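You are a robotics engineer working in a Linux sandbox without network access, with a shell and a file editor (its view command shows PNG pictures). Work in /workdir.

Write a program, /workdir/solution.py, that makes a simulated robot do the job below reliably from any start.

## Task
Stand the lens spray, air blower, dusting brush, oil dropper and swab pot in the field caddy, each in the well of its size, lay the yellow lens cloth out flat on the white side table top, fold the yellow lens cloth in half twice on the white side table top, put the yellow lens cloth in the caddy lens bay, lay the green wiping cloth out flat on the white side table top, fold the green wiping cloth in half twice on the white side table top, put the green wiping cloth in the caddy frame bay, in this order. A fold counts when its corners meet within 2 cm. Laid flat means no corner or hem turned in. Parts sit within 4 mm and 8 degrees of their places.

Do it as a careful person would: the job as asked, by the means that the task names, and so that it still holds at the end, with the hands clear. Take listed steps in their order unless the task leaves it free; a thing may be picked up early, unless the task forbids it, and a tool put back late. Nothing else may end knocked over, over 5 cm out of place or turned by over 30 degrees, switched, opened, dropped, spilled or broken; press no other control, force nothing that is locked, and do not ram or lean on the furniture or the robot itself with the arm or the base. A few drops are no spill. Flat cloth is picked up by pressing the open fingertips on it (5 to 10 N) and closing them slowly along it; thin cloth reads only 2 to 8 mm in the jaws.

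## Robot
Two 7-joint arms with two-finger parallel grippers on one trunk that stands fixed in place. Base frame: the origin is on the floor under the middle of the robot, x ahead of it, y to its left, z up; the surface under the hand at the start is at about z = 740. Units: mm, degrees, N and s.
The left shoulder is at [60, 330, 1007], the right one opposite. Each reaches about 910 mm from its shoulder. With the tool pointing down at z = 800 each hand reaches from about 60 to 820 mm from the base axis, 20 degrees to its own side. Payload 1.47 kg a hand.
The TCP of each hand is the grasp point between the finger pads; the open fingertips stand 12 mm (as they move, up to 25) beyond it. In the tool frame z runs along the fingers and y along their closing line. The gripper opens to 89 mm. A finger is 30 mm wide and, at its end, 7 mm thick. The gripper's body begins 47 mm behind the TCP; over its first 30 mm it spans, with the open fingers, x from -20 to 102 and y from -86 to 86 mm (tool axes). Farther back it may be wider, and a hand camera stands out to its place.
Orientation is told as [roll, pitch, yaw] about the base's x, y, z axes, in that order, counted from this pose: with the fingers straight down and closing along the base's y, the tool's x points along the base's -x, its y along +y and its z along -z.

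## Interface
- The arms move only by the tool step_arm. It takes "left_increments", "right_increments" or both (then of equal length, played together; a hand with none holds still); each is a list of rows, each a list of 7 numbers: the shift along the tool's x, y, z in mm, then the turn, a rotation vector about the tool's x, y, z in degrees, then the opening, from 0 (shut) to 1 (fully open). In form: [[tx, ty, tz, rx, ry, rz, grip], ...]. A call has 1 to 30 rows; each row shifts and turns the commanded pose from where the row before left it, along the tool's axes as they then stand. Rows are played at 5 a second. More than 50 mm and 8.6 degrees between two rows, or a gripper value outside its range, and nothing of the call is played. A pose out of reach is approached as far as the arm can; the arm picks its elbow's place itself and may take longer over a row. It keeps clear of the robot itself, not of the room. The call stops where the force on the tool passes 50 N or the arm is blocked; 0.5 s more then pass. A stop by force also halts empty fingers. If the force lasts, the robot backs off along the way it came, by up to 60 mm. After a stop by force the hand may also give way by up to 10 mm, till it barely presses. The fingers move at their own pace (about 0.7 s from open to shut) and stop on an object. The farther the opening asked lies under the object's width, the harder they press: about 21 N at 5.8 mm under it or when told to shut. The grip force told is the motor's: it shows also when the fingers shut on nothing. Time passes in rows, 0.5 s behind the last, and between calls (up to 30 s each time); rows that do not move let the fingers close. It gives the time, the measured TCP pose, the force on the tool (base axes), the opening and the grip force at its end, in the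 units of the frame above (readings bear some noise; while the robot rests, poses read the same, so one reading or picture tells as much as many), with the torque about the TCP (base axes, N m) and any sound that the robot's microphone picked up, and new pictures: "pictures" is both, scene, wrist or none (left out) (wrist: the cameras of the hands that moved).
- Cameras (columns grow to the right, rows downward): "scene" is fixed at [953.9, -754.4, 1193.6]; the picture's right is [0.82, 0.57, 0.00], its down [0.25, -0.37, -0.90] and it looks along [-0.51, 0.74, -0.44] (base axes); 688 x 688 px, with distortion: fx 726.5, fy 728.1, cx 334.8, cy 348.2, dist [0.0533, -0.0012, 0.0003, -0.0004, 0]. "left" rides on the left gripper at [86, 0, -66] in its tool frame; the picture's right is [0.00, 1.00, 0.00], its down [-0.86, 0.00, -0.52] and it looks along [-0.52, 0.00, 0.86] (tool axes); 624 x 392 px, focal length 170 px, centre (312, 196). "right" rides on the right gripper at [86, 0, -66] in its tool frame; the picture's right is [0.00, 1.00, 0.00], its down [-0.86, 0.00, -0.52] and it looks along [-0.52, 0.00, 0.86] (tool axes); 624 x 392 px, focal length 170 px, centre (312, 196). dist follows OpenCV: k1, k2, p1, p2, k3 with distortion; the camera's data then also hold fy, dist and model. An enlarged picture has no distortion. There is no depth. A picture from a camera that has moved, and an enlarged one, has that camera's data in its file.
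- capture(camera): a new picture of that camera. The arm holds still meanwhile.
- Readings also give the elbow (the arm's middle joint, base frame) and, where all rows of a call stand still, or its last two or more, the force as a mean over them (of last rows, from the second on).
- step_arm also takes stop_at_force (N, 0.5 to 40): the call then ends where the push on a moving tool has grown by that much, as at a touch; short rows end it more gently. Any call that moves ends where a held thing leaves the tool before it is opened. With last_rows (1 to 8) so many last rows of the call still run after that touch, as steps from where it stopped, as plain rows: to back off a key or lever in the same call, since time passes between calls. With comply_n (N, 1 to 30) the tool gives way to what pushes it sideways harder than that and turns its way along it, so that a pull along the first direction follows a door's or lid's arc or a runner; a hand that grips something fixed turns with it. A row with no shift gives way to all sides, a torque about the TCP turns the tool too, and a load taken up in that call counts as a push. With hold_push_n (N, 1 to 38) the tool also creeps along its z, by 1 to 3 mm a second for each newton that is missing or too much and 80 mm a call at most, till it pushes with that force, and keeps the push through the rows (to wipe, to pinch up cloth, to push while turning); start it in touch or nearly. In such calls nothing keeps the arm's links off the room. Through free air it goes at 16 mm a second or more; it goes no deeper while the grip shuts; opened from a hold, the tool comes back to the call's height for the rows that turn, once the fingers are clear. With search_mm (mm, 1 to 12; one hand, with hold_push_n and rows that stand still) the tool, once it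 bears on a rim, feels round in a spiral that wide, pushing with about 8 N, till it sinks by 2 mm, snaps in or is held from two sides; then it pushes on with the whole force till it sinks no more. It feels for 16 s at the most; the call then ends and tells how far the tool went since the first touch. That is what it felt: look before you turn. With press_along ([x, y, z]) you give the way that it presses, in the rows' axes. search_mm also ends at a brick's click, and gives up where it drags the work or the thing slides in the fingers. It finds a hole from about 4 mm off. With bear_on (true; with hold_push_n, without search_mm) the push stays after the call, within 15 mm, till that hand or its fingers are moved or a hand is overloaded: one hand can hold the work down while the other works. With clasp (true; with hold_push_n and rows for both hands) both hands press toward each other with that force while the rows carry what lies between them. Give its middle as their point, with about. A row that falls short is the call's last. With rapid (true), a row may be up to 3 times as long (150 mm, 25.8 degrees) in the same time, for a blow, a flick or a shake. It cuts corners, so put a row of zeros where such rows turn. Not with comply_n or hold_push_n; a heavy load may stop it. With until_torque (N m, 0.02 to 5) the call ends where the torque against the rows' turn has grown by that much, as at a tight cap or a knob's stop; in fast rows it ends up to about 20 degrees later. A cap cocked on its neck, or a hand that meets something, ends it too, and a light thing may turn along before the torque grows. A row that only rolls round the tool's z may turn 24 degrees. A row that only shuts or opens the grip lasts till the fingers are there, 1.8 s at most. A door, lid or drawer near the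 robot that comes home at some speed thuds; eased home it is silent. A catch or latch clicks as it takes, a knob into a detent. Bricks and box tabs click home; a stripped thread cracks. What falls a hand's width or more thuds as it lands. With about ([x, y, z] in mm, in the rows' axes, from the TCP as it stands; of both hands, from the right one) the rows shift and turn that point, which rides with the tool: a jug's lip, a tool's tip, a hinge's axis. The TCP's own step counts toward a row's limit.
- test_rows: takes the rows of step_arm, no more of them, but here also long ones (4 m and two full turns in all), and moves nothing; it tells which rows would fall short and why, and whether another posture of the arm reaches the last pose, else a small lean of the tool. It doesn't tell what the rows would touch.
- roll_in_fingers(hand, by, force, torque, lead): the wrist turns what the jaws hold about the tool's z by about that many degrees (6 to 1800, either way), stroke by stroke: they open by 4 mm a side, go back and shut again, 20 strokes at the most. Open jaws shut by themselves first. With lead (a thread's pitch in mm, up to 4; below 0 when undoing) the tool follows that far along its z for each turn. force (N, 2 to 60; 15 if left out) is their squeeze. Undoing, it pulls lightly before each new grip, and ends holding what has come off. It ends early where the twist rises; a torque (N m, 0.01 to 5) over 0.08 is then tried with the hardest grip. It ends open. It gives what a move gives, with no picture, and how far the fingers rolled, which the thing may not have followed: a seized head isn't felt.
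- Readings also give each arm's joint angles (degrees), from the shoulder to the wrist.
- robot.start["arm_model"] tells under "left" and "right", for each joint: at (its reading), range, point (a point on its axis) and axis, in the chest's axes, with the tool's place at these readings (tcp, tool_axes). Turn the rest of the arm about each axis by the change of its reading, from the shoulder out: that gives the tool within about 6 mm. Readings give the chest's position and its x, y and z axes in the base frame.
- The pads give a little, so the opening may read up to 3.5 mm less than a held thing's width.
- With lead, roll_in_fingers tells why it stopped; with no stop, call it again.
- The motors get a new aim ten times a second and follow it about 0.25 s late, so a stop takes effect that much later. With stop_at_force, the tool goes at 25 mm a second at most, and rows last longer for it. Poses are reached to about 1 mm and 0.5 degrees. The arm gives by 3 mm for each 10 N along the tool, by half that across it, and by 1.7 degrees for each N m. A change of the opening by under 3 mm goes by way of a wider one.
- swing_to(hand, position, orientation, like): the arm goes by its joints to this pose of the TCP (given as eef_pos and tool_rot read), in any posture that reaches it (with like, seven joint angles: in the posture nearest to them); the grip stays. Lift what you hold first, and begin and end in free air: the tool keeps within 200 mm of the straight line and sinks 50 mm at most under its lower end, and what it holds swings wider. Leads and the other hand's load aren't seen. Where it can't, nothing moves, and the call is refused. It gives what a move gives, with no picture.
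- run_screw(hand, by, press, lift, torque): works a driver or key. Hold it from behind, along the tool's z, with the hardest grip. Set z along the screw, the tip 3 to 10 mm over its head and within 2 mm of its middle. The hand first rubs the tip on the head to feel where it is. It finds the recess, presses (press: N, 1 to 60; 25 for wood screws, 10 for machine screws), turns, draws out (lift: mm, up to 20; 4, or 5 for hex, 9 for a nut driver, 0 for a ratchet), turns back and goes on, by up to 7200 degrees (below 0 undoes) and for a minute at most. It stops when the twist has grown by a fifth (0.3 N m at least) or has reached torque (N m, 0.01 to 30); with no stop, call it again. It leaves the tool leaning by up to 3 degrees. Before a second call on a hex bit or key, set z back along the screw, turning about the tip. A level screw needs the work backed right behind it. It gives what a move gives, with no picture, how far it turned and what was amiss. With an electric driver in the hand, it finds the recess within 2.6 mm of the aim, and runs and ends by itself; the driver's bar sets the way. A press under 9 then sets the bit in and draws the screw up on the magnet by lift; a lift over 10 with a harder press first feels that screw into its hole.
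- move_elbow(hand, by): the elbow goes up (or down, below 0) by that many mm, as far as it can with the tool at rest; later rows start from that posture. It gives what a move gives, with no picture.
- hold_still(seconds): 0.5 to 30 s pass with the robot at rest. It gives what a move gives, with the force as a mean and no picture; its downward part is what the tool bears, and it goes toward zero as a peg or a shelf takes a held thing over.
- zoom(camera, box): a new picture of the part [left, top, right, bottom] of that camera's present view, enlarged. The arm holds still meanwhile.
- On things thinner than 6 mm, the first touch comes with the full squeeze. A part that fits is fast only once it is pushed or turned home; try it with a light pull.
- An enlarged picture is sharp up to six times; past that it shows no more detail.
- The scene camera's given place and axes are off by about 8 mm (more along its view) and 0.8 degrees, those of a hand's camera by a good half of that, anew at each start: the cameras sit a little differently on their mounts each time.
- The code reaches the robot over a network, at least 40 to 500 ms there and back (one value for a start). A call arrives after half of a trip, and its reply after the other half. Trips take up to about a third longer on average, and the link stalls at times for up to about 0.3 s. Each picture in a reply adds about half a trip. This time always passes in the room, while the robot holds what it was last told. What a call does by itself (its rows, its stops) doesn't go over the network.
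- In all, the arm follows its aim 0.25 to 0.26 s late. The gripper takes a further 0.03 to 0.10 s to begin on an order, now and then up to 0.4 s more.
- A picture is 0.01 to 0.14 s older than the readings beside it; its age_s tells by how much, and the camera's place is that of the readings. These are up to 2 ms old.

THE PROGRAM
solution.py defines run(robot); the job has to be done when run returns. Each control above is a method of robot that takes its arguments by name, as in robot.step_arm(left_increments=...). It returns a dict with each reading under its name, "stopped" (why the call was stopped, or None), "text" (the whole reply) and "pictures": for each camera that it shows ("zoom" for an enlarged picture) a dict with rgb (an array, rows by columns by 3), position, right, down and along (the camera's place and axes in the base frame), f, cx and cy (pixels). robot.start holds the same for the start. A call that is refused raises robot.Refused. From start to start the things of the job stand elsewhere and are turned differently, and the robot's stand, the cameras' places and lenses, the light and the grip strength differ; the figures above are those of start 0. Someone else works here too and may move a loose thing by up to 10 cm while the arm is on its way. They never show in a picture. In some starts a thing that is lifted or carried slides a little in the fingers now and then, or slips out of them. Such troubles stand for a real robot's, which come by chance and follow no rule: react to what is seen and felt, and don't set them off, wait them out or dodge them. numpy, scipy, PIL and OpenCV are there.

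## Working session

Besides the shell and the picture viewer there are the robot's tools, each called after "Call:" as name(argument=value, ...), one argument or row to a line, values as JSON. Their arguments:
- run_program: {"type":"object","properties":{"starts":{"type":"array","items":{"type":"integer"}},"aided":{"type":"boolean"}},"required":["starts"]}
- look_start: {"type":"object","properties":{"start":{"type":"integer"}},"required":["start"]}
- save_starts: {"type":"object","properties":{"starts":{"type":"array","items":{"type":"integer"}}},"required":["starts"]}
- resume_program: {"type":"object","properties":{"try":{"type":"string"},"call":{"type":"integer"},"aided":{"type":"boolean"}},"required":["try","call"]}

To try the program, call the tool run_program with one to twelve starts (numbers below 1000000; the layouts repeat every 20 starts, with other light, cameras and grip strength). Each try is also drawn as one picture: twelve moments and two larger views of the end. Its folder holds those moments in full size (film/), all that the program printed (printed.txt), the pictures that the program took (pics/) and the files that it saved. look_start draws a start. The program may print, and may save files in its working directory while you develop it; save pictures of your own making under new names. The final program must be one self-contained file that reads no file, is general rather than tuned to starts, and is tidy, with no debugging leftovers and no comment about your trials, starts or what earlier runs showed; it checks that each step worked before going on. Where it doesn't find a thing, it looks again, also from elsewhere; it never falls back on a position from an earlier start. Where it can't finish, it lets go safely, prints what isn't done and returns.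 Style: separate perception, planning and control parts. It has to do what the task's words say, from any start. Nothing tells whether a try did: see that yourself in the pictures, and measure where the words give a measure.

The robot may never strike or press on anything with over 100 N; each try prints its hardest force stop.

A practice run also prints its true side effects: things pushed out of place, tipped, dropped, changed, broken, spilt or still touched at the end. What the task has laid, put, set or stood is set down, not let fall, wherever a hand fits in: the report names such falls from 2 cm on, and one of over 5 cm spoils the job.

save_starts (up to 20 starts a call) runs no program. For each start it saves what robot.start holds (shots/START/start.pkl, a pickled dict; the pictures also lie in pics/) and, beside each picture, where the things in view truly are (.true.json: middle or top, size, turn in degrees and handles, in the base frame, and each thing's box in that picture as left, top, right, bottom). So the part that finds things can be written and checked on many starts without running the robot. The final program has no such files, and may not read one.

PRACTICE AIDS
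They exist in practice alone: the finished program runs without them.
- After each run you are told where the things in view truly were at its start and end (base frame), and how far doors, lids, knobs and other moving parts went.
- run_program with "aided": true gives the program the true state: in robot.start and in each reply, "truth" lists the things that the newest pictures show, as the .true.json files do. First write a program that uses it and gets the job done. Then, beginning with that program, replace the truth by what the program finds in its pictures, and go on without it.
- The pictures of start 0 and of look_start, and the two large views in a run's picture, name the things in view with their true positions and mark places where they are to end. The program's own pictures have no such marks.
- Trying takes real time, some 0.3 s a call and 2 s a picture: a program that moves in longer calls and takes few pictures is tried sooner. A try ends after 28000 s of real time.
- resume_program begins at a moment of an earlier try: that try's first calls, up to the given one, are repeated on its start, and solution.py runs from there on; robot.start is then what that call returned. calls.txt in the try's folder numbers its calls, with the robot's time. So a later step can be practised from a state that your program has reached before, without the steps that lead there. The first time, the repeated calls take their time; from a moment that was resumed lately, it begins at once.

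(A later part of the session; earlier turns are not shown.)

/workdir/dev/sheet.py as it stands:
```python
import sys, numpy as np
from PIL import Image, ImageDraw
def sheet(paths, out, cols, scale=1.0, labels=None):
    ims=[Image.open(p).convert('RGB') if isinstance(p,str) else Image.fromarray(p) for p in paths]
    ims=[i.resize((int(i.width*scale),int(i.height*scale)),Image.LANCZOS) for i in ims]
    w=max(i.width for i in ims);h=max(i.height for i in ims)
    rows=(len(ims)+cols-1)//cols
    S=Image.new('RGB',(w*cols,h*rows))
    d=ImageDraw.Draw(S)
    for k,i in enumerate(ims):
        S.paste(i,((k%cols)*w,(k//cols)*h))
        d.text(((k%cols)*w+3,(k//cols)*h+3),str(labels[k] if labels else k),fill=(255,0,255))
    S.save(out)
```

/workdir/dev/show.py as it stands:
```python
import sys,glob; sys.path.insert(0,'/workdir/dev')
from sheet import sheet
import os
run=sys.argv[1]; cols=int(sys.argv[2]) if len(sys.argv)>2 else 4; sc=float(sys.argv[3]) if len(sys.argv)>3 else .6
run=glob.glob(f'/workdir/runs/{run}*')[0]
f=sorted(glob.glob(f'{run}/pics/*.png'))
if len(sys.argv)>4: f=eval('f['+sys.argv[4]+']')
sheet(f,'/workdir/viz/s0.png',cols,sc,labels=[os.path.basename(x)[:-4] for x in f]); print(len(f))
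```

```bash
cd /workdir; python3 dev/show.py 025 4 .55 '-8:'
```

```text
8
```

View /workdir/viz/s0.png

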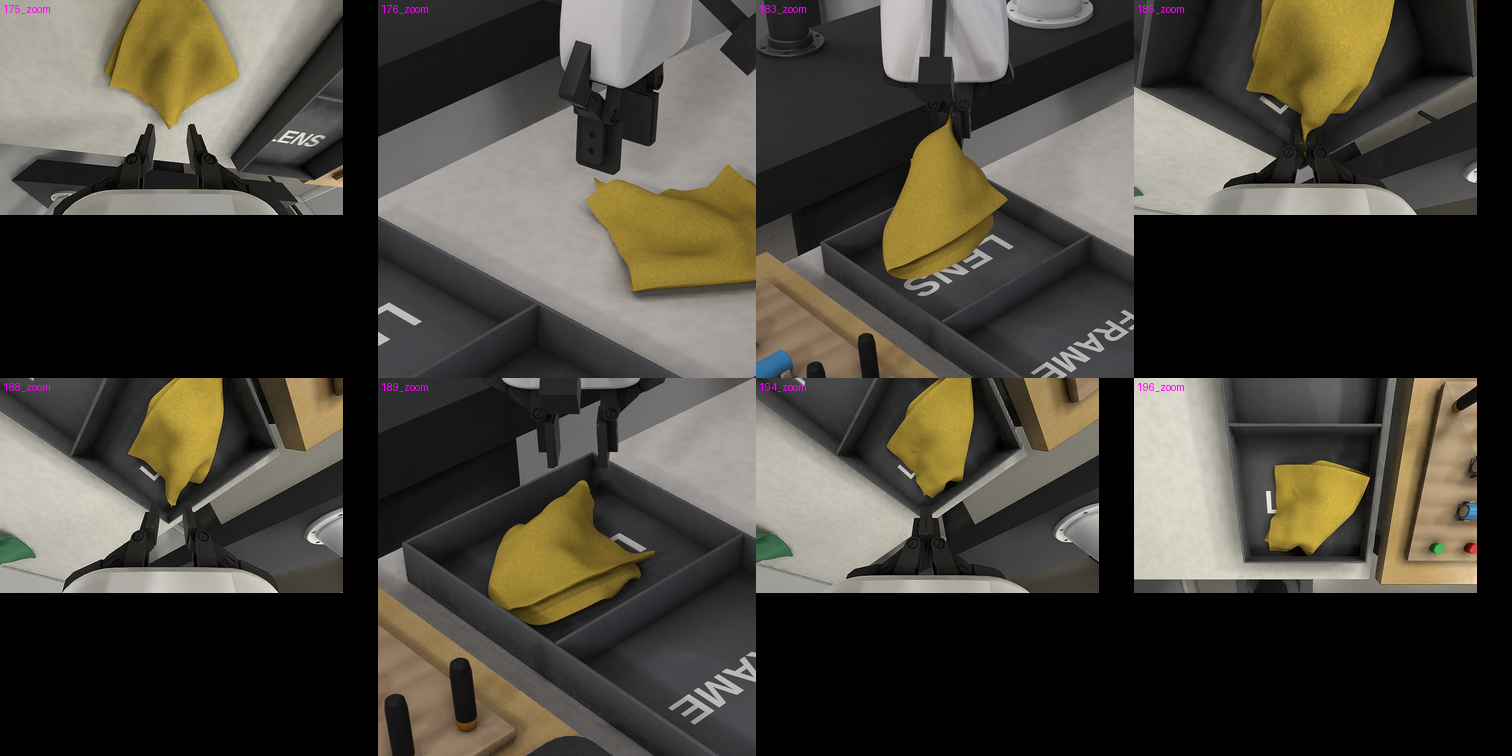

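```bash
cd /workdir; wc -l src/*; ls dev runs | head -80; cat runs/025_start100/printed.txt | head -60
```

```text
  159 src/a_common.py
  193 src/b_view.py
  273 src/c_things.py
  110 src/d_cloth.py
  319 src/e_plan.py
  149 src/e_plan2.py
  172 src/f_arms.py
  342 src/g_tools.py
  196 src/h_cloths.py
 1913 total
dev:
__pycache__
base.py
cal_test.py
cl0.py
cl1.py
cl2.py
ctl.py
ed.py
fake.py
grip_test.py
harness.py
ik.py
io_.py
items0.py
jl.py
lib.py
off.py
ortho.py
pr.sh
prof_test.py
replay.py
rs.py
seq.py
sheet.py
show.py
t_cal.py
t_held.py
t_things.py
wells_test.py

runs:
002_start0
003_start0
003_start1
003_start4
004_start5
005_start5
006_start5
007_start5
008_start5
009_start5
010_start5
011_start5
012_start5
013_start5
014_start5
015_start5
016_start5
017_start5
018_start5
019_start0
019_start1
019_start10
019_start11
019_start12
019_start2
019_start3
019_start4
019_start6
019_start7
019_start8
019_start9
020_start12
020_start13
020_start14
020_start15
020_start17
020_start18
020_start19
020_start3
021_start12
021_start13
021_start14
021_start15
021_start17
021_start18
021_start19
021_start3
022_start100
[2 t275 r2] SEEN yellow 17049 [135.0,136.4] [14.8,3.2,6.0,10.3] open 0.28 top 761.0 [[434,74,743],[438,79,741],[440,64,741],[443,52,744]]
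[7 t294 r31]   pinched ((4.50 [455.0,71.8,765.8]))
[7 t294 r31]   release ((4.50 [455.0,71.8,765.8]))
[10 t297 r41] released xy 16 3d 17 open 0.25 top 765.0 [[435,68,762],[439,73,751],[440,66,752],[437,57,749]]
[15 t307 r59]   pinched ((4.40 [455.0,69.0,764.7]))
[17 t312 r78] open 0.13 top 895.0 [[420,-155,892],[427,-159,881],[426,-160,880],[420,-156,879]]
[19 t314 r89] down xy 7 3d 13 open 0.17 top 786.0 [[384,-120,778],[390,-124,768],[389,-125,767],[384,-121,765]]
[19 t314 r89]   release ((4.40 [397.0,-132.3,774.1]))
[22 t317 r96] bay xy 17 3d 20 open 0.18 top 783.0 [[382,-116,768],[395,-120,763],[385,-127,752],[378,-120,764]]
[28 t324 r112] pat xy 20 3d 20 open 0.2 top 776.0 [[388,-114,745],[392,-123,745],[380,-132,745],[372,-121,745]]
[30 t327 r114] SEEN yellow 13288 [131.0,137.8] [21.7,6.0,19.2,5.1] open 0.2 top 776.0 [[388,-114,745],[392,-123,745],[380,-132,745],[372,-121,745]]
[30 t327 r114] END
                                                                                                                                                                                                                                                                                                                                                                                                                                                                                                                                                                                                                                                                                                                                                                                                                                                                                                                                                                                                                                                                                                                                                                                                                                                                                                                                                                                                                                                                                                                                            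                                                                                                                                                                                                                                                                                                                                                                                                                                                                                                                                                                                                                                        
```

```bash
cd /workdir; cat src/a_common.py src/b_view.py
```

```text
"""Packs the field caddy: five tools into their wells, two cloths laid flat, folded and stowed.

The file has four parts: what is known beforehand, perception, planning and control. The job
itself, which strings them together, comes last. Units are mm, degrees, N and s, in the base frame.
"""
import functools
import itertools
from collections import namedtuple

import cv2
import numpy as np
from scipy import ndimage
from scipy.optimize import least_squares, minimize
from scipy.spatial.transform import Rotation

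# ======================================================================================
# Known shapes and small helpers
# ======================================================================================

HANDS = ("left", "right")
SHOULDER = {"left": np.array([60.0, 330.0, 1007.0]), "right": np.array([60.0, -330.0, 1007.0])}
FULL_GAP = 89.0
UP = np.array([0.0, 0.0, 1.0])
TOOL_AT_ZERO = np.diag([-1.0, 1.0, -1.0])

# The hand cameras, in tool axes.
CAMERA_PLACE = np.array([86.0, 0.0, -66.0])
CAMERA_AXES = np.array([[0.0, 1.0, 0.0], [-0.856, 0.0, -0.518], [-0.518, 0.0, 0.856]]).T
CAMERA_FOCAL, PICTURE_SIZE = 170.0, np.array([624.0, 392.0])

TABLE_Z = 740.0
TABLE_SIZE = np.array([570.0, 763.0])

# The caddy, in its own frame: x along it toward the wells, heights over the table.
CADDY_SIZE = np.array([456.0, 182.0])
CADDY_FLOOR, CADDY_RIM, CADDY_WALL = 4.0, 30.0, 34.0
BAY_SIZE = np.array([162.0, 176.0])

# profile: (height, radius) from the foot up; paint: (up to this height, colour);
# well: its middle in the caddy; hold: height of the TCP and how far it stays behind the axis;
# width: between the jaws; balance: the height at which it is taken when it has fallen over.
Tool = namedtuple("Tool", "name profile paint well well_radius hold width balance")
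TOOLS = (
    Tool("lens spray", ((0, 16), (67, 16), (75, 9.5), (85, 9.5), (85.1, 6.5), (99, 6.5)),
         ((28, "white"), (58, "sky"), (99, "white")), (128.0, 0.0), 17.0, (62.0, 8.0), 32.0, 45.0),
    Tool("air blower", ((0, 19), (28, 19), (44, 22), (56, 22), (70, 17), (78, 6), (118, 2)),
         ((78, "red"), (118, "dark")), (192.0, 43.0), 20.0, (62.0, 8.0), 44.0, 48.0),
    Tool("dusting brush", ((0, 12), (58, 12), (82, 14.5), (88, 10), (90, 4)),
         ((46, "tan"), (58, "white"), (90, "dark")), (128.0, 60.0), 13.0, (59.0, 14.0), 24.0, 40.0),
    Tool("oil dropper", ((0, 8), (42, 8), (45, 5), (54, 5), (54.1, 2.5), (64, 1.6)),
         ((45, "orange"), (64, "dark")), (128.0, -60.0), 9.0, (58.0, 3.0), 16.0, 34.0),
    Tool("swab pot", ((0, 24), (68, 24), (68.1, 25), (80, 25)),
         ((68, "blue"), (80, "white")), (192.0, -43.0), 25.0, (75.0, 5.0), 50.0, 45.0),
)

# bay: its middle in the caddy; way: the bay's diagonal along which the hand has room to lay it.
Cloth = namedtuple("Cloth", "name colour bay way")
CLOTHS = (Cloth("yellow lens cloth", "yellow", (-144.0, 0.0), -133.0),
          Cloth("green wiping cloth", "green", (21.0, 0.0), -47.0))

# A hand's pose: the TCP, the bearing of its camera side, and the fingers' lean toward that side.
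Pose = namedtuple("Pose", "pos heading tilt")


class Trouble(Exception):
    """A step cannot be finished."""


def pose_at(xy, z, heading, tilt=0.0):
    return Pose(np.array([xy[0], xy[1], z], float), float(heading), float(tilt))


def raised(pose, z):
    return pose_at(pose.pos, z, pose.heading, pose.tilt)


def shifted_by(pose, shift):
    return pose_at(pose.pos[:2] + shift, pose.pos[2], pose.heading, pose.tilt)


def wrap(angle):
    return (angle + 180.0) % 360.0 - 180.0


def toward(angle):
    return np.array([np.cos(np.radians(angle)), np.sin(np.radians(angle))])


def bearing(vector):
    return float(np.degrees(np.arctan2(vector[1], vector[0])))


def turned(angle):
    """The matrix of a turn in the table's plane."""
    c, s = toward(angle)
    return np.array([[c, -s], [s, c]])


def length(vector):
    return np.linalg.norm(vector, axis=-1)


def unit(vector):
    return vector / np.maximum(length(vector), 1e-9)[..., None]


def at_height(xy, z):
    xy = np.asarray(xy, float)[..., :2]
    return np.concatenate([xy, np.full(xy.shape[:-1] + (1,), float(z))], axis=-1)


def box_corners(size):
    return np.array([[1, 1], [-1, 1], [-1, -1], [1, -1]]) * np.asarray(size, float) / 2


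def tool_axes(heading, tilt):
    spin = Rotation.from_euler("ZY", [heading, -tilt], degrees=True).as_matrix()
    return spin @ np.diag([1.0, -1.0, -1.0])


def read_pose(reply, hand):
    """The measured TCP and tool axes of a hand."""
    spin = Rotation.from_euler("xyz", reply[hand + "_tool_rot"], degrees=True).as_matrix()
    return np.array(reply[hand + "_eef_pos"], float), spin @ TOOL_AT_ZERO


def fingertip(gap):
    """How far the fingertips stand beyond the TCP at this opening."""
    return float(np.sqrt(55.0 ** 2 - (gap / 2 - 9.0) ** 2) - 30.0)


def gripper_boxes(gap):
    """The gripper as boxes (low corner, high corner) in tool axes; the first four are fingers."""
    half, tip = gap / 2, fingertip(gap)
    boxes = []
    for x, y0, y1, z0, z1 in ((15, half, half + 7, tip - 10, tip),
                              (16, half, half + 14, tip - 42, tip - 10),
                              (16, half - 3, half + 34, tip - 72, tip - 40),
                              (8, 0, half + 42, -100, tip - 60)):
        boxes += [((-x, y0, z0), (x, y1, z1)), ((-x, -y1, z0), (x, -y0, z1))]
    boxes += [((-22, -54, -80), (22, 54, -47)), ((-38, -54, -150), (38, 54, -80)),
              ((-60, -22, -122), (-30, 22, -78)), ((70, -16, -100), (108, 16, -62)),
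              ((-45, -45, -260), (45, 45, -150))]
    return np.array(boxes, float)


class Frame:
    """A place and turn in the table's plane."""

    def __init__(self, origin, angle):
        self.origin, self.angle = np.array(origin, float), float(angle)

    def to_base(self, local):
        return self.origin + np.asarray(local, float) @ turned(self.angle).T

    def to_local(self, xy):
        return (np.asarray(xy, float)[..., :2] - self.origin) @ turned(self.angle)


# ======================================================================================
# Perception: pictures and cameras
# ======================================================================================

# log(red / green) and log(blue / green) of each paint, in white light
CHROMA = {"red": (1.30, -0.10), "orange": (0.52, -1.45), "yellow": (0.17, -1.20),
          "tan": (0.14, -0.24), "blue": (-0.63, 0.64), "sky": (-0.78, 0.37),
          "green": (-0.78, -0.35), "white": (0.0, 0.0)}


class View:
    """A hand camera's picture. `mounts` maps each hand to its camera's error in place and turn."""

    def __init__(self, picture, hand, reply, mounts):
        self.rgb = np.ascontiguousarray(picture["rgb"])
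        self.hand, self.mounts = hand, mounts
        self.focal = float(picture["f"])
        self.middle = np.array([picture["cx"], picture["cy"]], float) - 0.5
        u, _, v = np.linalg.svd(np.stack([picture[k] for k in ("right", "down", "along")], 1))
        self.told_axes, self.told_place = u @ v, np.array(picture["position"], float)
        self.grippers = [(*read_pose(reply, h), reply[h + "_finger_gap"]) for h in HANDS]
        self._paints = self._free = None
        self._contrasts = {}

    @property
    def place(self):
        return self.told_place + self.told_axes @ self.mounts[self.hand][:3]

    @property
    def axes(self):
        turn = Rotation.from_rotvec(self.mounts[self.hand][3:], degrees=True)
        return self.told_axes @ turn.as_matrix()

    def project(self, points):
        seen = (np.asarray(points, float) - self.place) @ self.axes
        return seen[..., :2] / np.maximum(seen[..., 2:], 1e-3) * self.focal + self.middle

    def rays(self, pixels):
        return at_height((np.asarray(pixels, float) - self.middle) / self.focal, 1.0) @ self.axes.T

    def on_plane(self, pixels, z):
        rays = self.rays(pixels)
        return self.place + rays * ((z - self.place[2]) / rays[..., 2:])

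    def sample(self, image, points, outside=0.0):
        """The values of an image of this view at the points of an array (rows, columns, 3)."""
        pixels = np.clip(self.project(points), -1e4, 1e4).astype(np.float32)
        return cv2.remap(image, pixels[..., 0], pixels[..., 1], cv2.INTER_LINEAR,
                         borderValue=(outside,) * 3)

    @property
    def grey(self):
        return cv2.cvtColor(self.rgb, cv2.COLOR_RGB2GRAY).astype(np.float32)

    @property
    def free(self):
        """1 where no gripper hides the room, else 0."""
        if self._free is None:
            free = np.ones(self.rgb.shape[:2], np.uint8)
            for tcp, axes, gap in self.grippers:
                for low, high in gripper_boxes(gap):
                    corners = np.array(list(itertools.product(*zip(low - 1, high + 1))))
                    corners = corners @ axes.T + tcp
                    if ((corners - self.place) @ self.axes[:, 2]).min() > 5:
                        hull = cv2.convexHull(np.round(self.project(corners)).astype(np.int32))
                        cv2.fillConvexPoly(free, hull, 0)
            self._free = free.astype(np.float32)
        return self._free

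    def contrast(self, blur):
        """The products xx, xy and yy of the colour gradient, at a blur given in pixels."""
        blur = round(max(blur, 0.7), 1)
        if blur not in self._contrasts:
            smooth = cv2.GaussianBlur(self.rgb.astype(np.float32), (0, 0), blur) * (blur / 100)
            down, right = np.gradient(smooth, axis=(0, 1))
            self._contrasts[blur] = np.dstack([(a * b).sum(axis=2) for a, b in
                                               ((right, right), (right, down), (down, down))])
        return self._contrasts[blur]

    def edge_support(self, points, tangents, blur):
        """How clearly (0 to 1) each row of points lies on edges that run along their tangents."""
        pixels = self.project(points)
        x, y = np.moveaxis(unit(self.project(points + tangents) - pixels), -1, 0)
        scale = self.focal / max((points.mean(axis=(0, 1)) - self.place) @ self.axes[:, 2], 20.0)
        xx, xy, yy = np.moveaxis(self.sample(self.contrast(blur * scale), points), -1, 0)
        step = np.sqrt(np.maximum((xx - yy) * (y * y - x * x) - 4 * xy * x * y, 0.0))
        seen = self.sample(self.free, points)
        return (seen * step / (step + 0.12)).sum(axis=1) / np.maximum(seen.sum(axis=1),
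                                                                      0.4 * points.shape[1])

    def paint(self, colour):
        """1 where the picture shows this colour, else 0."""
        if self._paints is None:
            self._paints = classify_colours(self.rgb)
        return (self._paints == (*CHROMA, "dark").index(colour)).astype(np.float32)


def classify_colours(rgb):
    """The index in CHROMA of each pixel's colour, or one past its end for dark grey."""
    smooth = cv2.GaussianBlur(rgb.astype(np.float32), (0, 0), 0.7) + 4.0
    chroma = np.log(smooth[..., (0, 2)] / smooth[..., 1:2])
    light = smooth.max(axis=2)
    neutral = (length(chroma) < 0.25) & (light > 70)
    if neutral.sum() < 200:
        neutral = length(chroma) <= np.percentile(length(chroma), 5)
    chroma -= np.median(chroma[neutral], axis=0)
    strength = length(chroma)
    paints = np.array(list(CHROMA.values()))
    names = list(CHROMA)
    hues = unit(chroma) @ unit(paints[:-1]).T
    hues[..., names.index("tan")] = -1.0
    labels = hues.argmax(axis=2)
    labels[(strength < 0.45 * length(paints)[labels]) | (hues.max(axis=2) < 0.9)] = names.index("white")
    tan = (unit(chroma) @ unit(paints[names.index("tan")]) > 0.9) & (strength > 0.15) & (strength < 0.55)
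    labels[tan] = names.index("tan")
    labels[(light < 0.45 * np.percentile(light[neutral], 75)) & (strength < 0.4)] = len(names)
    return labels


def plane_grid(low, high, step, z):
    """Points on a level plane, as an array indexed by x and y."""
    xs, ys = (np.arange(a, b, step) for a, b in zip(low, high))
    return at_height(np.stack(np.meshgrid(xs, ys, indexing="ij"), axis=-1), z)


def level_features(view):
    """SIFT features of a view as seen straight down: their pixels in the view and descriptors."""
    depth = view.place[2] - TABLE_Z
    grid = plane_grid(view.place[:2] - 1.5 * depth, view.place[:2] + 1.5 * depth,
                      depth / 200.0, TABLE_Z)
    valid = cv2.erode((view.sample(view.free, grid) > 0.99).astype(np.uint8), np.ones((9, 9)))
    image = view.sample(view.grey, grid).astype(np.uint8)
    sift = cv2.SIFT_create(700, contrastThreshold=0.02, enable_precise_upscale=True)
    points, descriptors = sift.detectAndCompute(image, valid)
    if len(points) < 2:
        return np.zeros((0, 2)), np.zeros((0, 128), np.float32)
    cells = np.array([point.pt[::-1] for point in points])
    return view.project(at_height(grid[0, 0, :2] + cells * depth / 200.0, TABLE_Z)), descriptors


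def calibrate_mounts(views):
    """How each hand camera really sits on its mount, from the same features seen in many poses."""
    features = [level_features(view) for view in views]
    pairs, first, second = [], [], []
    for i, j in itertools.combinations(range(len(views)), 2):
        if min(len(features[i][0]), len(features[j][0])) < 2:
            continue
        if length(views[i].told_place - views[j].told_place) < 30:
            continue
        for best, next_best in cv2.BFMatcher().knnMatch(features[i][1], features[j][1], k=2):
            if best.distance < 0.75 * next_best.distance:
                pairs.append((i, j))
                first.append((features[i][0][best.queryIdx] - views[i].middle) / views[i].focal)
                second.append((features[j][0][best.trainIdx] - views[j].middle) / views[j].focal)
    if len(pairs) < 100:
        raise Trouble("the hand cameras show too few features to be calibrated")
    pairs, first, second = np.array(pairs), at_height(first, 1.0), at_height(second, 1.0)
    told_axes = np.array([view.told_axes for view in views])
    told_places = np.array([view.told_place for view in views])
    owner = np.array([HANDS.index(view.hand) for view in views])
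    spread = np.tile([5.0, 5.0, 5.0, 0.5, 0.5, 0.5], 2)

    def misses(errors, use):
        """How far, in pixels, the two rays of each match are from meeting."""
        errors = errors.reshape(2, 6)[owner]
        axes = told_axes @ Rotation.from_rotvec(errors[:, 3:], degrees=True).as_matrix()
        places = told_places + np.einsum("nij,nj->ni", told_axes, errors[:, :3])
        i, j = pairs[use].T
        a = np.einsum("nij,nj->ni", axes[i], first[use])
        b = np.einsum("nij,nj->ni", axes[j], second[use])
        across_a, across_b = np.cross(places[j] - places[i], b), np.cross(places[j] - places[i], a)
        slope = np.hstack([np.einsum("nij,ni->nj", axes[i], across_a)[:, :2],
                           np.einsum("nij,ni->nj", axes[j], across_b)[:, :2]])
        return views[0].focal * (a * across_a).sum(axis=1) / length(slope)

    errors = np.zeros(12)
    for gate, scale in ((10.0, 2.0), (2.5, 0.6), (1.0, 0.3)):
        use = abs(misses(errors, slice(None))) < gate
        errors = least_squares(lambda e: np.r_[misses(e, use), 0.1 * e / spread], errors,
                               loss="cauchy", f_scale=scale).x
    return dict(zip(HANDS, errors.reshape(2, 6)))


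def framing_box(tcp, axes, points):
    """The part of a hand camera's picture that shows these points."""
    seen = ((np.asarray(points, float) - tcp) @ axes - CAMERA_PLACE) @ CAMERA_AXES
    pixels = seen[:, :2] / np.maximum(seen[:, 2:], 10.0) * CAMERA_FOCAL + PICTURE_SIZE / 2
    low, high = np.clip([pixels.min(axis=0), pixels.max(axis=0)], 0, PICTURE_SIZE)
    half = np.clip(((high - low + 16) / PICTURE_SIZE).max(), 1 / 5, 0.95) * PICTURE_SIZE / 2
    middle = np.clip((low + high) / 2, half, PICTURE_SIZE - half)
    return [int(round(value)) for value in np.r_[middle - half, middle + half]]
```

```bash
cd /workdir; cat src/c_things.py src/d_cloth.py
```

```text
# ======================================================================================
# Perception: table, caddy and tools
# ======================================================================================

ROOM_LOW, ROOM_HIGH = np.array([60.0, -600.0]), np.array([1100.0, 700.0])

# Where a tool is: the middle of its foot and the direction from there to its top.
Stance = namedtuple("Stance", "foot axis")


def standing(xy, z=TABLE_Z):
    return Stance(at_height(xy, z), UP)


def best_on_grid(score, start, spans, count):
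    """The best of count values for each parameter within start +- spans, and its score."""
    steps = [np.linspace(-span, span, count if span else 1) for span in spans]
    trials = start + np.stack(np.meshgrid(*steps, indexing="ij"), axis=-1).reshape(-1, len(spans))
    scores = np.concatenate([score(trials[i:i + 500]) for i in range(0, len(trials), 500)])
    return trials[scores.argmax()], float(scores.max())


def circle(radius, spacing):
    """Points round the origin and their tangents."""
    radial = toward(np.linspace(0, 360, max(int(2 * np.pi * radius / spacing), 8), False)).T
    return radius * radial, radial @ turned(90).T


def rectangle(size, spacing):
    """Points on a rectangle round the origin and their tangents."""
    corners = box_corners(size)
    sides = [np.linspace(a, b, int(length(b - a) / spacing) + 1, False)
             for a, b in zip(corners, np.roll(corners, -1, axis=0))]
    return np.vstack(sides), np.vstack([[unit(side[1] - side[0])] * len(side) for side in sides])


def shifted(image, offset):
    """The image whose value at each cell is that found so many cells farther on."""
    return ndimage.shift(image, -np.round(offset), order=0)


def find_table(views):
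    """The table top: the rectangle of its size that is brighter inside than outside."""
    step = 4.0
    grid = plane_grid(ROOM_LOW, ROOM_HIGH, step, TABLE_Z)
    slopes, weights = 0.0, 1e-3
    for view in views:
        seen = cv2.erode(view.sample(view.free, grid), np.ones((5, 5)))
        light = cv2.GaussianBlur(np.log(view.sample(view.grey, grid) + 20), (0, 0), 0.8)
        slopes = slopes + np.tanh(np.array(np.gradient(light)) / 0.04) * seen
        weights = weights + seen
    slopes = (slopes / weights).astype(np.float32)
    best = (-np.inf, None)
    for angle in np.arange(-20.0, 21.0):
        kernels = np.zeros((2, 245, 245), np.float32)
        points, tangents = (part @ turned(angle).T for part in rectangle(TABLE_SIZE, step))
        rows, columns = np.round(points / step).astype(int).T + 122
        kernels[:, rows, columns] = turned(90) @ tangents.T / len(points)
        scores = sum(cv2.filter2D(slope, -1, kernel, borderType=cv2.BORDER_CONSTANT)
                     for slope, kernel in zip(slopes, kernels))
        if scores.max() > best[0]:
            best = scores.max(), Frame(grid.reshape(-1, 3)[scores.argmax(), :2], angle)
    return best[1] if best[0] > 0.25 else None


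def find_caddy(views):
    """The caddy, roughly, by the five bright rims of its empty wells."""
    step = 2.0
    grid = plane_grid(ROOM_LOW, ROOM_HIGH, step, TABLE_Z + CADDY_RIM)
    light, weights = 0.0, 1e-12
    for view in views:
        weight = (view.sample(view.free, grid) > 0.99) * (length(grid - view.place) / 300) ** -6.0
        light = light + weight * np.log(view.sample(view.grey, grid) + 20)
        weights = weights + weight
    light = (light / weights).astype(np.float32)
    radius = length(plane_grid((-40, -40), (41, 41), step, 0.0))
    rims = []
    for tool in TOOLS:
        rings = [np.exp(-((radius - tool.well_radius - 1.5 - off) / 1.5) ** 2) for off in (0, -4, 4)]
        on, inside, outside = (cv2.filter2D(light, -1, ring / ring.sum()) for ring in rings)
        rims.append(cv2.dilate(on - np.maximum(inside, outside), np.ones((3, 3))))
    middle = np.mean([tool.well for tool in TOOLS], axis=0)
    best = (-np.inf, None)
    for angle in np.arange(-180.0, 180.0, 3.0):
        scores = sum(np.minimum(shifted(rim, turned(angle) @ (tool.well - middle) / step), 0.3)
                     for tool, rim in zip(TOOLS, rims)) / len(TOOLS)
        if scores.max() > best[0]:
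            place = grid.reshape(-1, 3)[scores.argmax(), :2]
            best = scores.max(), Frame(place - turned(angle) @ middle, angle)
    return best[1] if best[0] > 0.1 else None


def fit_caddy(views, caddy, reach):
    """The caddy's exact place, within reach of where it is believed to be, and the fit's quality."""
    middle = np.mean([tool.well for tool in TOOLS], axis=0)
    rims = [(points + tool.well, tangents) for tool in TOOLS for wall in (0.0, 3.0)
            for points, tangents in [circle(tool.well_radius + wall, 5.0)]]
    walls = rectangle(CADDY_SIZE, 12.0)
    points = np.vstack([at_height(part - middle, TABLE_Z + CADDY_RIM) for part, _ in rims]
                       + [at_height(walls[0] - middle, TABLE_Z + CADDY_WALL)])
    tangents = at_height(np.vstack([part for _, part in rims] + [walls[1]]), 0.0)

    def score(trials, blur):
        turns = Rotation.from_euler("z", trials[:, 2:], degrees=True).as_matrix().transpose(0, 2, 1)
        placed = points @ turns + at_height(trials, 0.0)[:, None]
        return np.mean([view.edge_support(placed, tangents @ turns, blur) for view in views], axis=0)

    found = np.r_[caddy.to_base(middle), caddy.angle]
    while True:
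        found, quality = best_on_grid(lambda trials: score(trials, reach / 8), found,
                                      (reach, reach, reach / 2), 9)
        if reach < 0.6:
            return Frame(found[:2] - turned(found[2]) @ middle, found[2]), quality
        reach /= 3


def tool_radius(tool, heights):
    return np.interp(heights, *np.transpose(tool.profile), left=0.0, right=0.0)


def tool_height(tool):
    return float(tool.profile[-1][0])


def tool_edges(tool, stance, eye):
    """Points on the edges that a tool shows to an eye, and their tangents."""
    rise = (eye - stance.foot) @ stance.axis
    front = eye - stance.foot - rise * stance.axis + 1e-6 * np.roll(stance.axis, 1)
    axes, away = np.stack([unit(front), np.cross(stance.axis, unit(front)), stance.axis]), length(front)
    outline = np.array([(0, 0), *tool.profile, (tool_height(tool), 0)], float)
    up, out = unit(np.diff(outline, axis=0)).T
    points, tangents, spacing = [], [], 2.0 / max(away / np.hypot(away, rise), 0.3)

    def facing(face, cosines):
        """Above 0 where a band of the surface faces the eye."""
        height, radius = outline[face]
        return up[face] * (away * cosines - radius) - out[face] * (rise - height)

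    for face in range(1, len(up)):
        height, radius = outline[face]
        ring, along = circle(radius, 2.0)
        sharp = up[face - 1] * up[face] + out[face - 1] * out[face] < 0.6
        keep = sharp | (facing(face - 1, ring[:, 0] / radius) * facing(face, ring[:, 0] / radius) < 0)
        points.append(at_height(ring, height)[keep])
        tangents.append(at_height(along, 0.0)[keep])
        cosine = -facing(face, 0.0) / max(up[face] * away, 1e-9)
        if abs(cosine) < 1:
            heights = np.arange(height + 1, outline[face + 1, 0], spacing)
            for side in (1, -1):
                radial = np.array([cosine, side * np.sqrt(1 - cosine ** 2)])
                points.append(np.c_[np.outer(tool_radius(tool, heights), radial), heights])
                tangents.append(np.tile(np.r_[out[face] * radial, up[face]], (len(heights), 1)))
    for height, _ in tool.paint[:-1]:
        ring, along = circle(tool_radius(tool, height), 2.0)
        points.append(at_height(ring, height))
        tangents.append(at_height(along, 0.0))
    points, tangents = np.vstack(points), np.vstack(tangents)
    sight = points[:, None] + unit([away, 0, rise] - points)[:, None] * np.arange(1, 120, 2)[:, None]
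    visible = (length(sight[..., :2]) > tool_radius(tool, sight[..., 2]) - 0.2).all(axis=1)
    return stance.foot + points[visible] @ axes, tangents[visible] @ axes


def paint_match(views, tool, feet, axis=UP):
    """How well (0 to 1) the views show the tool's colours, for an array (rows, columns, 3) of feet."""
    shares, low = [], 0.0
    for high, colour in tool.paint:
        if colour != "white":
            found, weights = 0.0, 1e-3
            for view in views:
                paint = view.paint(colour)
                for height in np.linspace(low, high, 5)[1:-1]:
                    middles = feet + height * axis
                    sight = unit(view.place - middles)
                    front = sight - (sight @ axis)[..., None] * axis
                    points = middles + 0.8 * tool_radius(tool, height) * unit(front)
                    weight = view.sample(view.free, points) * np.minimum(length(front), 0.5) ** 2
                    found, weights = found + weight * view.sample(paint, points), weights + weight
            shares.append(found / weights)
        low = high
    return shares[0] * (0.5 + 0.5 * shares[-1]) if len(shares) > 1 else shares[0]


def fit_tool(views, tool, stance, reach, free=False):
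    """The tool's exact stance, within reach of that one, and the fit's quality.

    It is only shifted level, unless it is free: then it may also rise, sink and turn.
    """
    half = tool_height(tool) / 2
    while True:
        edges = [tool_edges(tool, stance, view.place) for view in views]
        middle = stance.foot + half * stance.axis
        spins = np.linalg.svd(stance.axis[None])[2][1:] / half

        def score(trials):
            turns = Rotation.from_rotvec(trials[:, 3:] @ spins).as_matrix().transpose(0, 2, 1)
            return np.mean([view.edge_support((points - middle) @ turns + middle + trials[:, None, :3],
                                              tangents @ turns, reach / (4 if free else 8))
                            for view, (points, tangents) in zip(views, edges)], axis=0)

        best, quality = best_on_grid(score, np.zeros(5), reach * np.array([1, 1, free, free, free]),
                                     4 if free else 13)
        axis = Rotation.from_rotvec(best[3:] @ spins).apply(stance.axis)
        stance = Stance(middle + best[:3] - half * axis, axis)
        if reach < 1.0:
            return stance, quality
        reach /= 1.7 if free else 4


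def likeness(views, tool, stance, quality):
    """The quality of a fit, weighed by how well the colours agree."""
    return quality * paint_match(views, tool, stance.foot[None, None], stance.axis).item()


def table_grid(table, z):
    return at_height(table.to_base(plane_grid(-TABLE_SIZE / 2, TABLE_SIZE / 2, 4.0, 0.0)[..., :2]), z)


def peaks(values, points, least, apart, count):
    """The points with the highest values, some way apart."""
    values, found = values.copy(), []
    while values.max() > least and len(found) < count:
        found.append(points.reshape(-1, 3)[values.argmax()])
        values[length(points - found[-1]) < apart] = 0.0
    return found


def find_standing(views, tool, table):
    """Where a tool stands upright on the table, and its likeness."""
    feet = table_grid(table, TABLE_Z)
    match = cv2.GaussianBlur(paint_match(views, tool, feet), (0, 0), tool.width / 16)
    fits = [fit_tool(views, tool, standing(foot), 14.0) for foot in peaks(match, feet, 0.15, 24, 4)]
    return max(((stance, likeness(views, tool, stance, quality)) for stance, quality in fits),
               key=lambda fit: fit[1], default=(None, 0.0))


def main_band(tool):
    """The colour by which a tool is known, and the height of that colour's middle."""
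    lows = (0.0, *(high for high, _ in tool.paint))
    return next((colour, (low + high) / 2) for low, (high, colour) in zip(lows, tool.paint)
                if colour != "white")


def colour_spots(views, tool, table):
    """The places over the table where the views agree on the tool's colour."""
    points = np.vstack([table_grid(table, TABLE_Z + z) for z in range(6, 76, 6)])
    votes, weights = 0.0, 1e-3
    for view in views:
        weight = view.sample(view.free, points) * np.minimum(300 / length(points - view.place), 1.0)
        votes = votes + weight * view.sample(view.paint(main_band(tool)[0]), points)
        weights = weights + weight
    share = (votes / np.maximum(weights, 1.5)).reshape(12, -1, points.shape[1])
    radius = tool.width / 2
    inner, outer = (ndimage.gaussian_filter(share, np.array([1 / 6, 1 / 4, 1 / 4]) * radius * size)
                    for size in (0.5, 2.0))
    return peaks((inner - outer).reshape(points.shape[:2]), points, 0.15, 30, 4)


def fit_fallen(views, tool, spot):
    """The stance, in any direction, of a tool whose colour lies at that spot, and its likeness."""
    shifts = np.array(list(itertools.product((-6.0, 0.0, 6.0), repeat=3)))
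    guesses = []
    for rise in (-90, -40, -15, 0, 15, 40, 65, 90):
        for turn in np.linspace(0, 360, max(int(24 * toward(rise)[0]), 1), False):
            axis = np.r_[toward(turn) * toward(rise)[0], toward(rise)[1]]
            foot = spot - main_band(tool)[1] * axis
            scores = sum(view.edge_support(points + shifts[:, None], tangents, 2.5) for view in views
                         for points, tangents in [tool_edges(tool, Stance(foot, axis), view.place)])
            scores *= 0.3 + paint_match(views, tool, (foot + shifts)[None], axis)[0]
            guesses.append((scores.max(), Stance(foot + shifts[scores.argmax()], axis)))
    guesses.sort(key=lambda guess: -guess[0])
    fits = [fit_tool(views, tool, stance, 7.0, free=True) for _, stance in guesses[:4]]
    stance, quality = max(fits, key=lambda fit: fit[1] + likeness(views, tool, *fit))
    return stance, likeness(views, tool, stance, quality)


# ======================================================================================
# Perception: the cloths
# ======================================================================================

CLOTH_SIDE = 247.0

# A point that juts out of an outline, and how much (0 to 1) it looks like a corner of the cloth.
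Tip = namedtuple("Tip", "place sharpness")


class Outline:
    """The shape that a cloth shows from above, on a grid of 1 mm that begins at `origin`."""

    def __init__(self, contour, shape, origin):
        self.mask = cv2.drawContours(np.zeros(shape, np.uint8), [contour], 0, 1, -1)
        self.origin, self.rim = origin, contour[:, 0, ::-1] + origin
        self.points = np.argwhere(self.mask) + origin
        self.middle, self.area = self.points.mean(axis=0), len(self.points)
        self._depths = cv2.distanceTransform(self.mask, cv2.DIST_L2, 5)
        box = cv2.minAreaRect(self.rim.astype(np.float32))
        self.box, self.size = cv2.boxPoints(box).astype(float), np.sort(box[1])

    def _at(self, image, points):
        cells = np.moveaxis(np.asarray(points) - self.origin, -1, 0)
        return ndimage.map_coordinates(image, cells, order=1)

    def depth(self, points):
        """How far inside the outline each point lies."""
        return self._at(self._depths, points)

    def openings(self, radius):
        """The outline's inner angle at each point of its rim, judged within this radius."""
        disc = (length(plane_grid((-radius,) * 2, (radius + 1,) * 2, 1.0, 0.0)) <= radius) * 1.0
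        return 360 * self._at(cv2.filter2D(self.mask.astype(np.float32), -1, disc / disc.sum()), self.rim)

    def tips(self):
        near, far = self.openings(16), self.openings(36)
        jutting, tips = 165.0 - (near + far) / 2, []
        while jutting.max() > 0 and len(tips) < 10:
            index = jutting.argmax()
            blunt = max(near[index] - 8, far[index])
            tips.append(Tip(self.rim[index], float(1 / (1 + np.exp((blunt - 110) / 6)))))
            jutting[length(self.rim - self.rim[index]) < 40] = 0.0
        return tips

    def corners(self):
        """Where the sides meet, if each goes on as it runs some way short of the corner."""
        corners = []
        for index, corner in enumerate(self.box):
            ways = unit(self.box[[index - 1, index - 3]] - corner)
            rim = (self.rim - corner) @ ways.T
            lines = []
            for along, inward in (rim.T, rim.T[::-1]):
                side = (along > 40) & (along < 125) & (inward < self.size[0] / 2)
                lines.append(np.polyfit(along[side], inward[side], 1) if side.sum() > 9 else (0, 0))
            (slope_a, offset_a), (slope_b, offset_b) = np.clip(lines, (-0.2, 0), (0.2, 30))
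            corners.append(corner + np.linalg.solve([[-slope_a, 1], [1, -slope_b]],
                                                    [offset_a, offset_b]) @ ways)
        return np.array(corners)

    def corner_gaps(self):
        """How much is missing of each corner."""
        corners = self.corners()
        return length(self.rim[:, None] - corners).min(axis=0) * (self.depth(corners) == 0)

    def edge_middles(self):
        return (self.box + np.roll(self.box, 1, axis=0)) / 2

    def is_flat(self):
        return (self.size[0] > CLOTH_SIDE - 8 and self.area > 0.955 * CLOTH_SIDE ** 2
                and self.corner_gaps().max() < 14)

    def is_halved(self):
        return (abs(self.size - (CLOTH_SIDE / 2, CLOTH_SIDE)).max() < 14
                and self.area > 0.92 * self.size.prod())

    def is_quartered(self):
        return abs(self.size - CLOTH_SIDE / 2).max() < 22 and self.area > 0.8 * self.size.prod()


def over_table(table, points, margin):
    return (abs(table.to_local(points)) < TABLE_SIZE / 2 - margin).all(axis=-1)


def find_cloth(views, cloth, table):
    """Roughly where a cloth lies on the table, as its middle and radius, or None."""
    points = table_grid(table, TABLE_Z + 10)
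    seen = sum(view.sample(view.free, points) for view in views)
    votes = sum(view.sample(view.paint(cloth.colour) * view.free, points) for view in views)
    labels, count = ndimage.label(votes > 0.5 * np.maximum(seen, 1.0))
    patch = max((points[labels == label, :2] for label in range(1, count + 1)), key=len, default=[])
    if len(patch) < 120:
        return None
    return patch.mean(axis=0), float(np.percentile(length(patch - patch.mean(axis=0)), 90))


def find_outline(view, cloth, table, z):
    """A cloth's outline in a view from above, and whether all of it shows. None if none of it does."""
    grid = plane_grid(view.place[:2] - 330, view.place[:2] + 330, 1.0, z)
    mask = (view.sample(view.paint(cloth.colour), grid) > 0.5) & over_table(table, grid, -20)
    mask = cv2.morphologyEx(mask.astype(np.uint8), cv2.MORPH_CLOSE, np.ones((3, 3)))
    contours, _ = cv2.findContours(mask, cv2.RETR_EXTERNAL, cv2.CHAIN_APPROX_NONE)
    contour = max(contours, key=cv2.contourArea, default=None)
    if contour is None or cv2.contourArea(contour) < 2000:
        return None, False
    shown = cv2.erode((view.sample(view.free, grid) > 0.99).astype(np.uint8), np.ones((7, 7)))
    whole = bool(shown[contour[:, 0, 1], contour[:, 0, 0]].all())
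    return Outline(contour, mask.shape, grid[0, 0, :2]), whole
```

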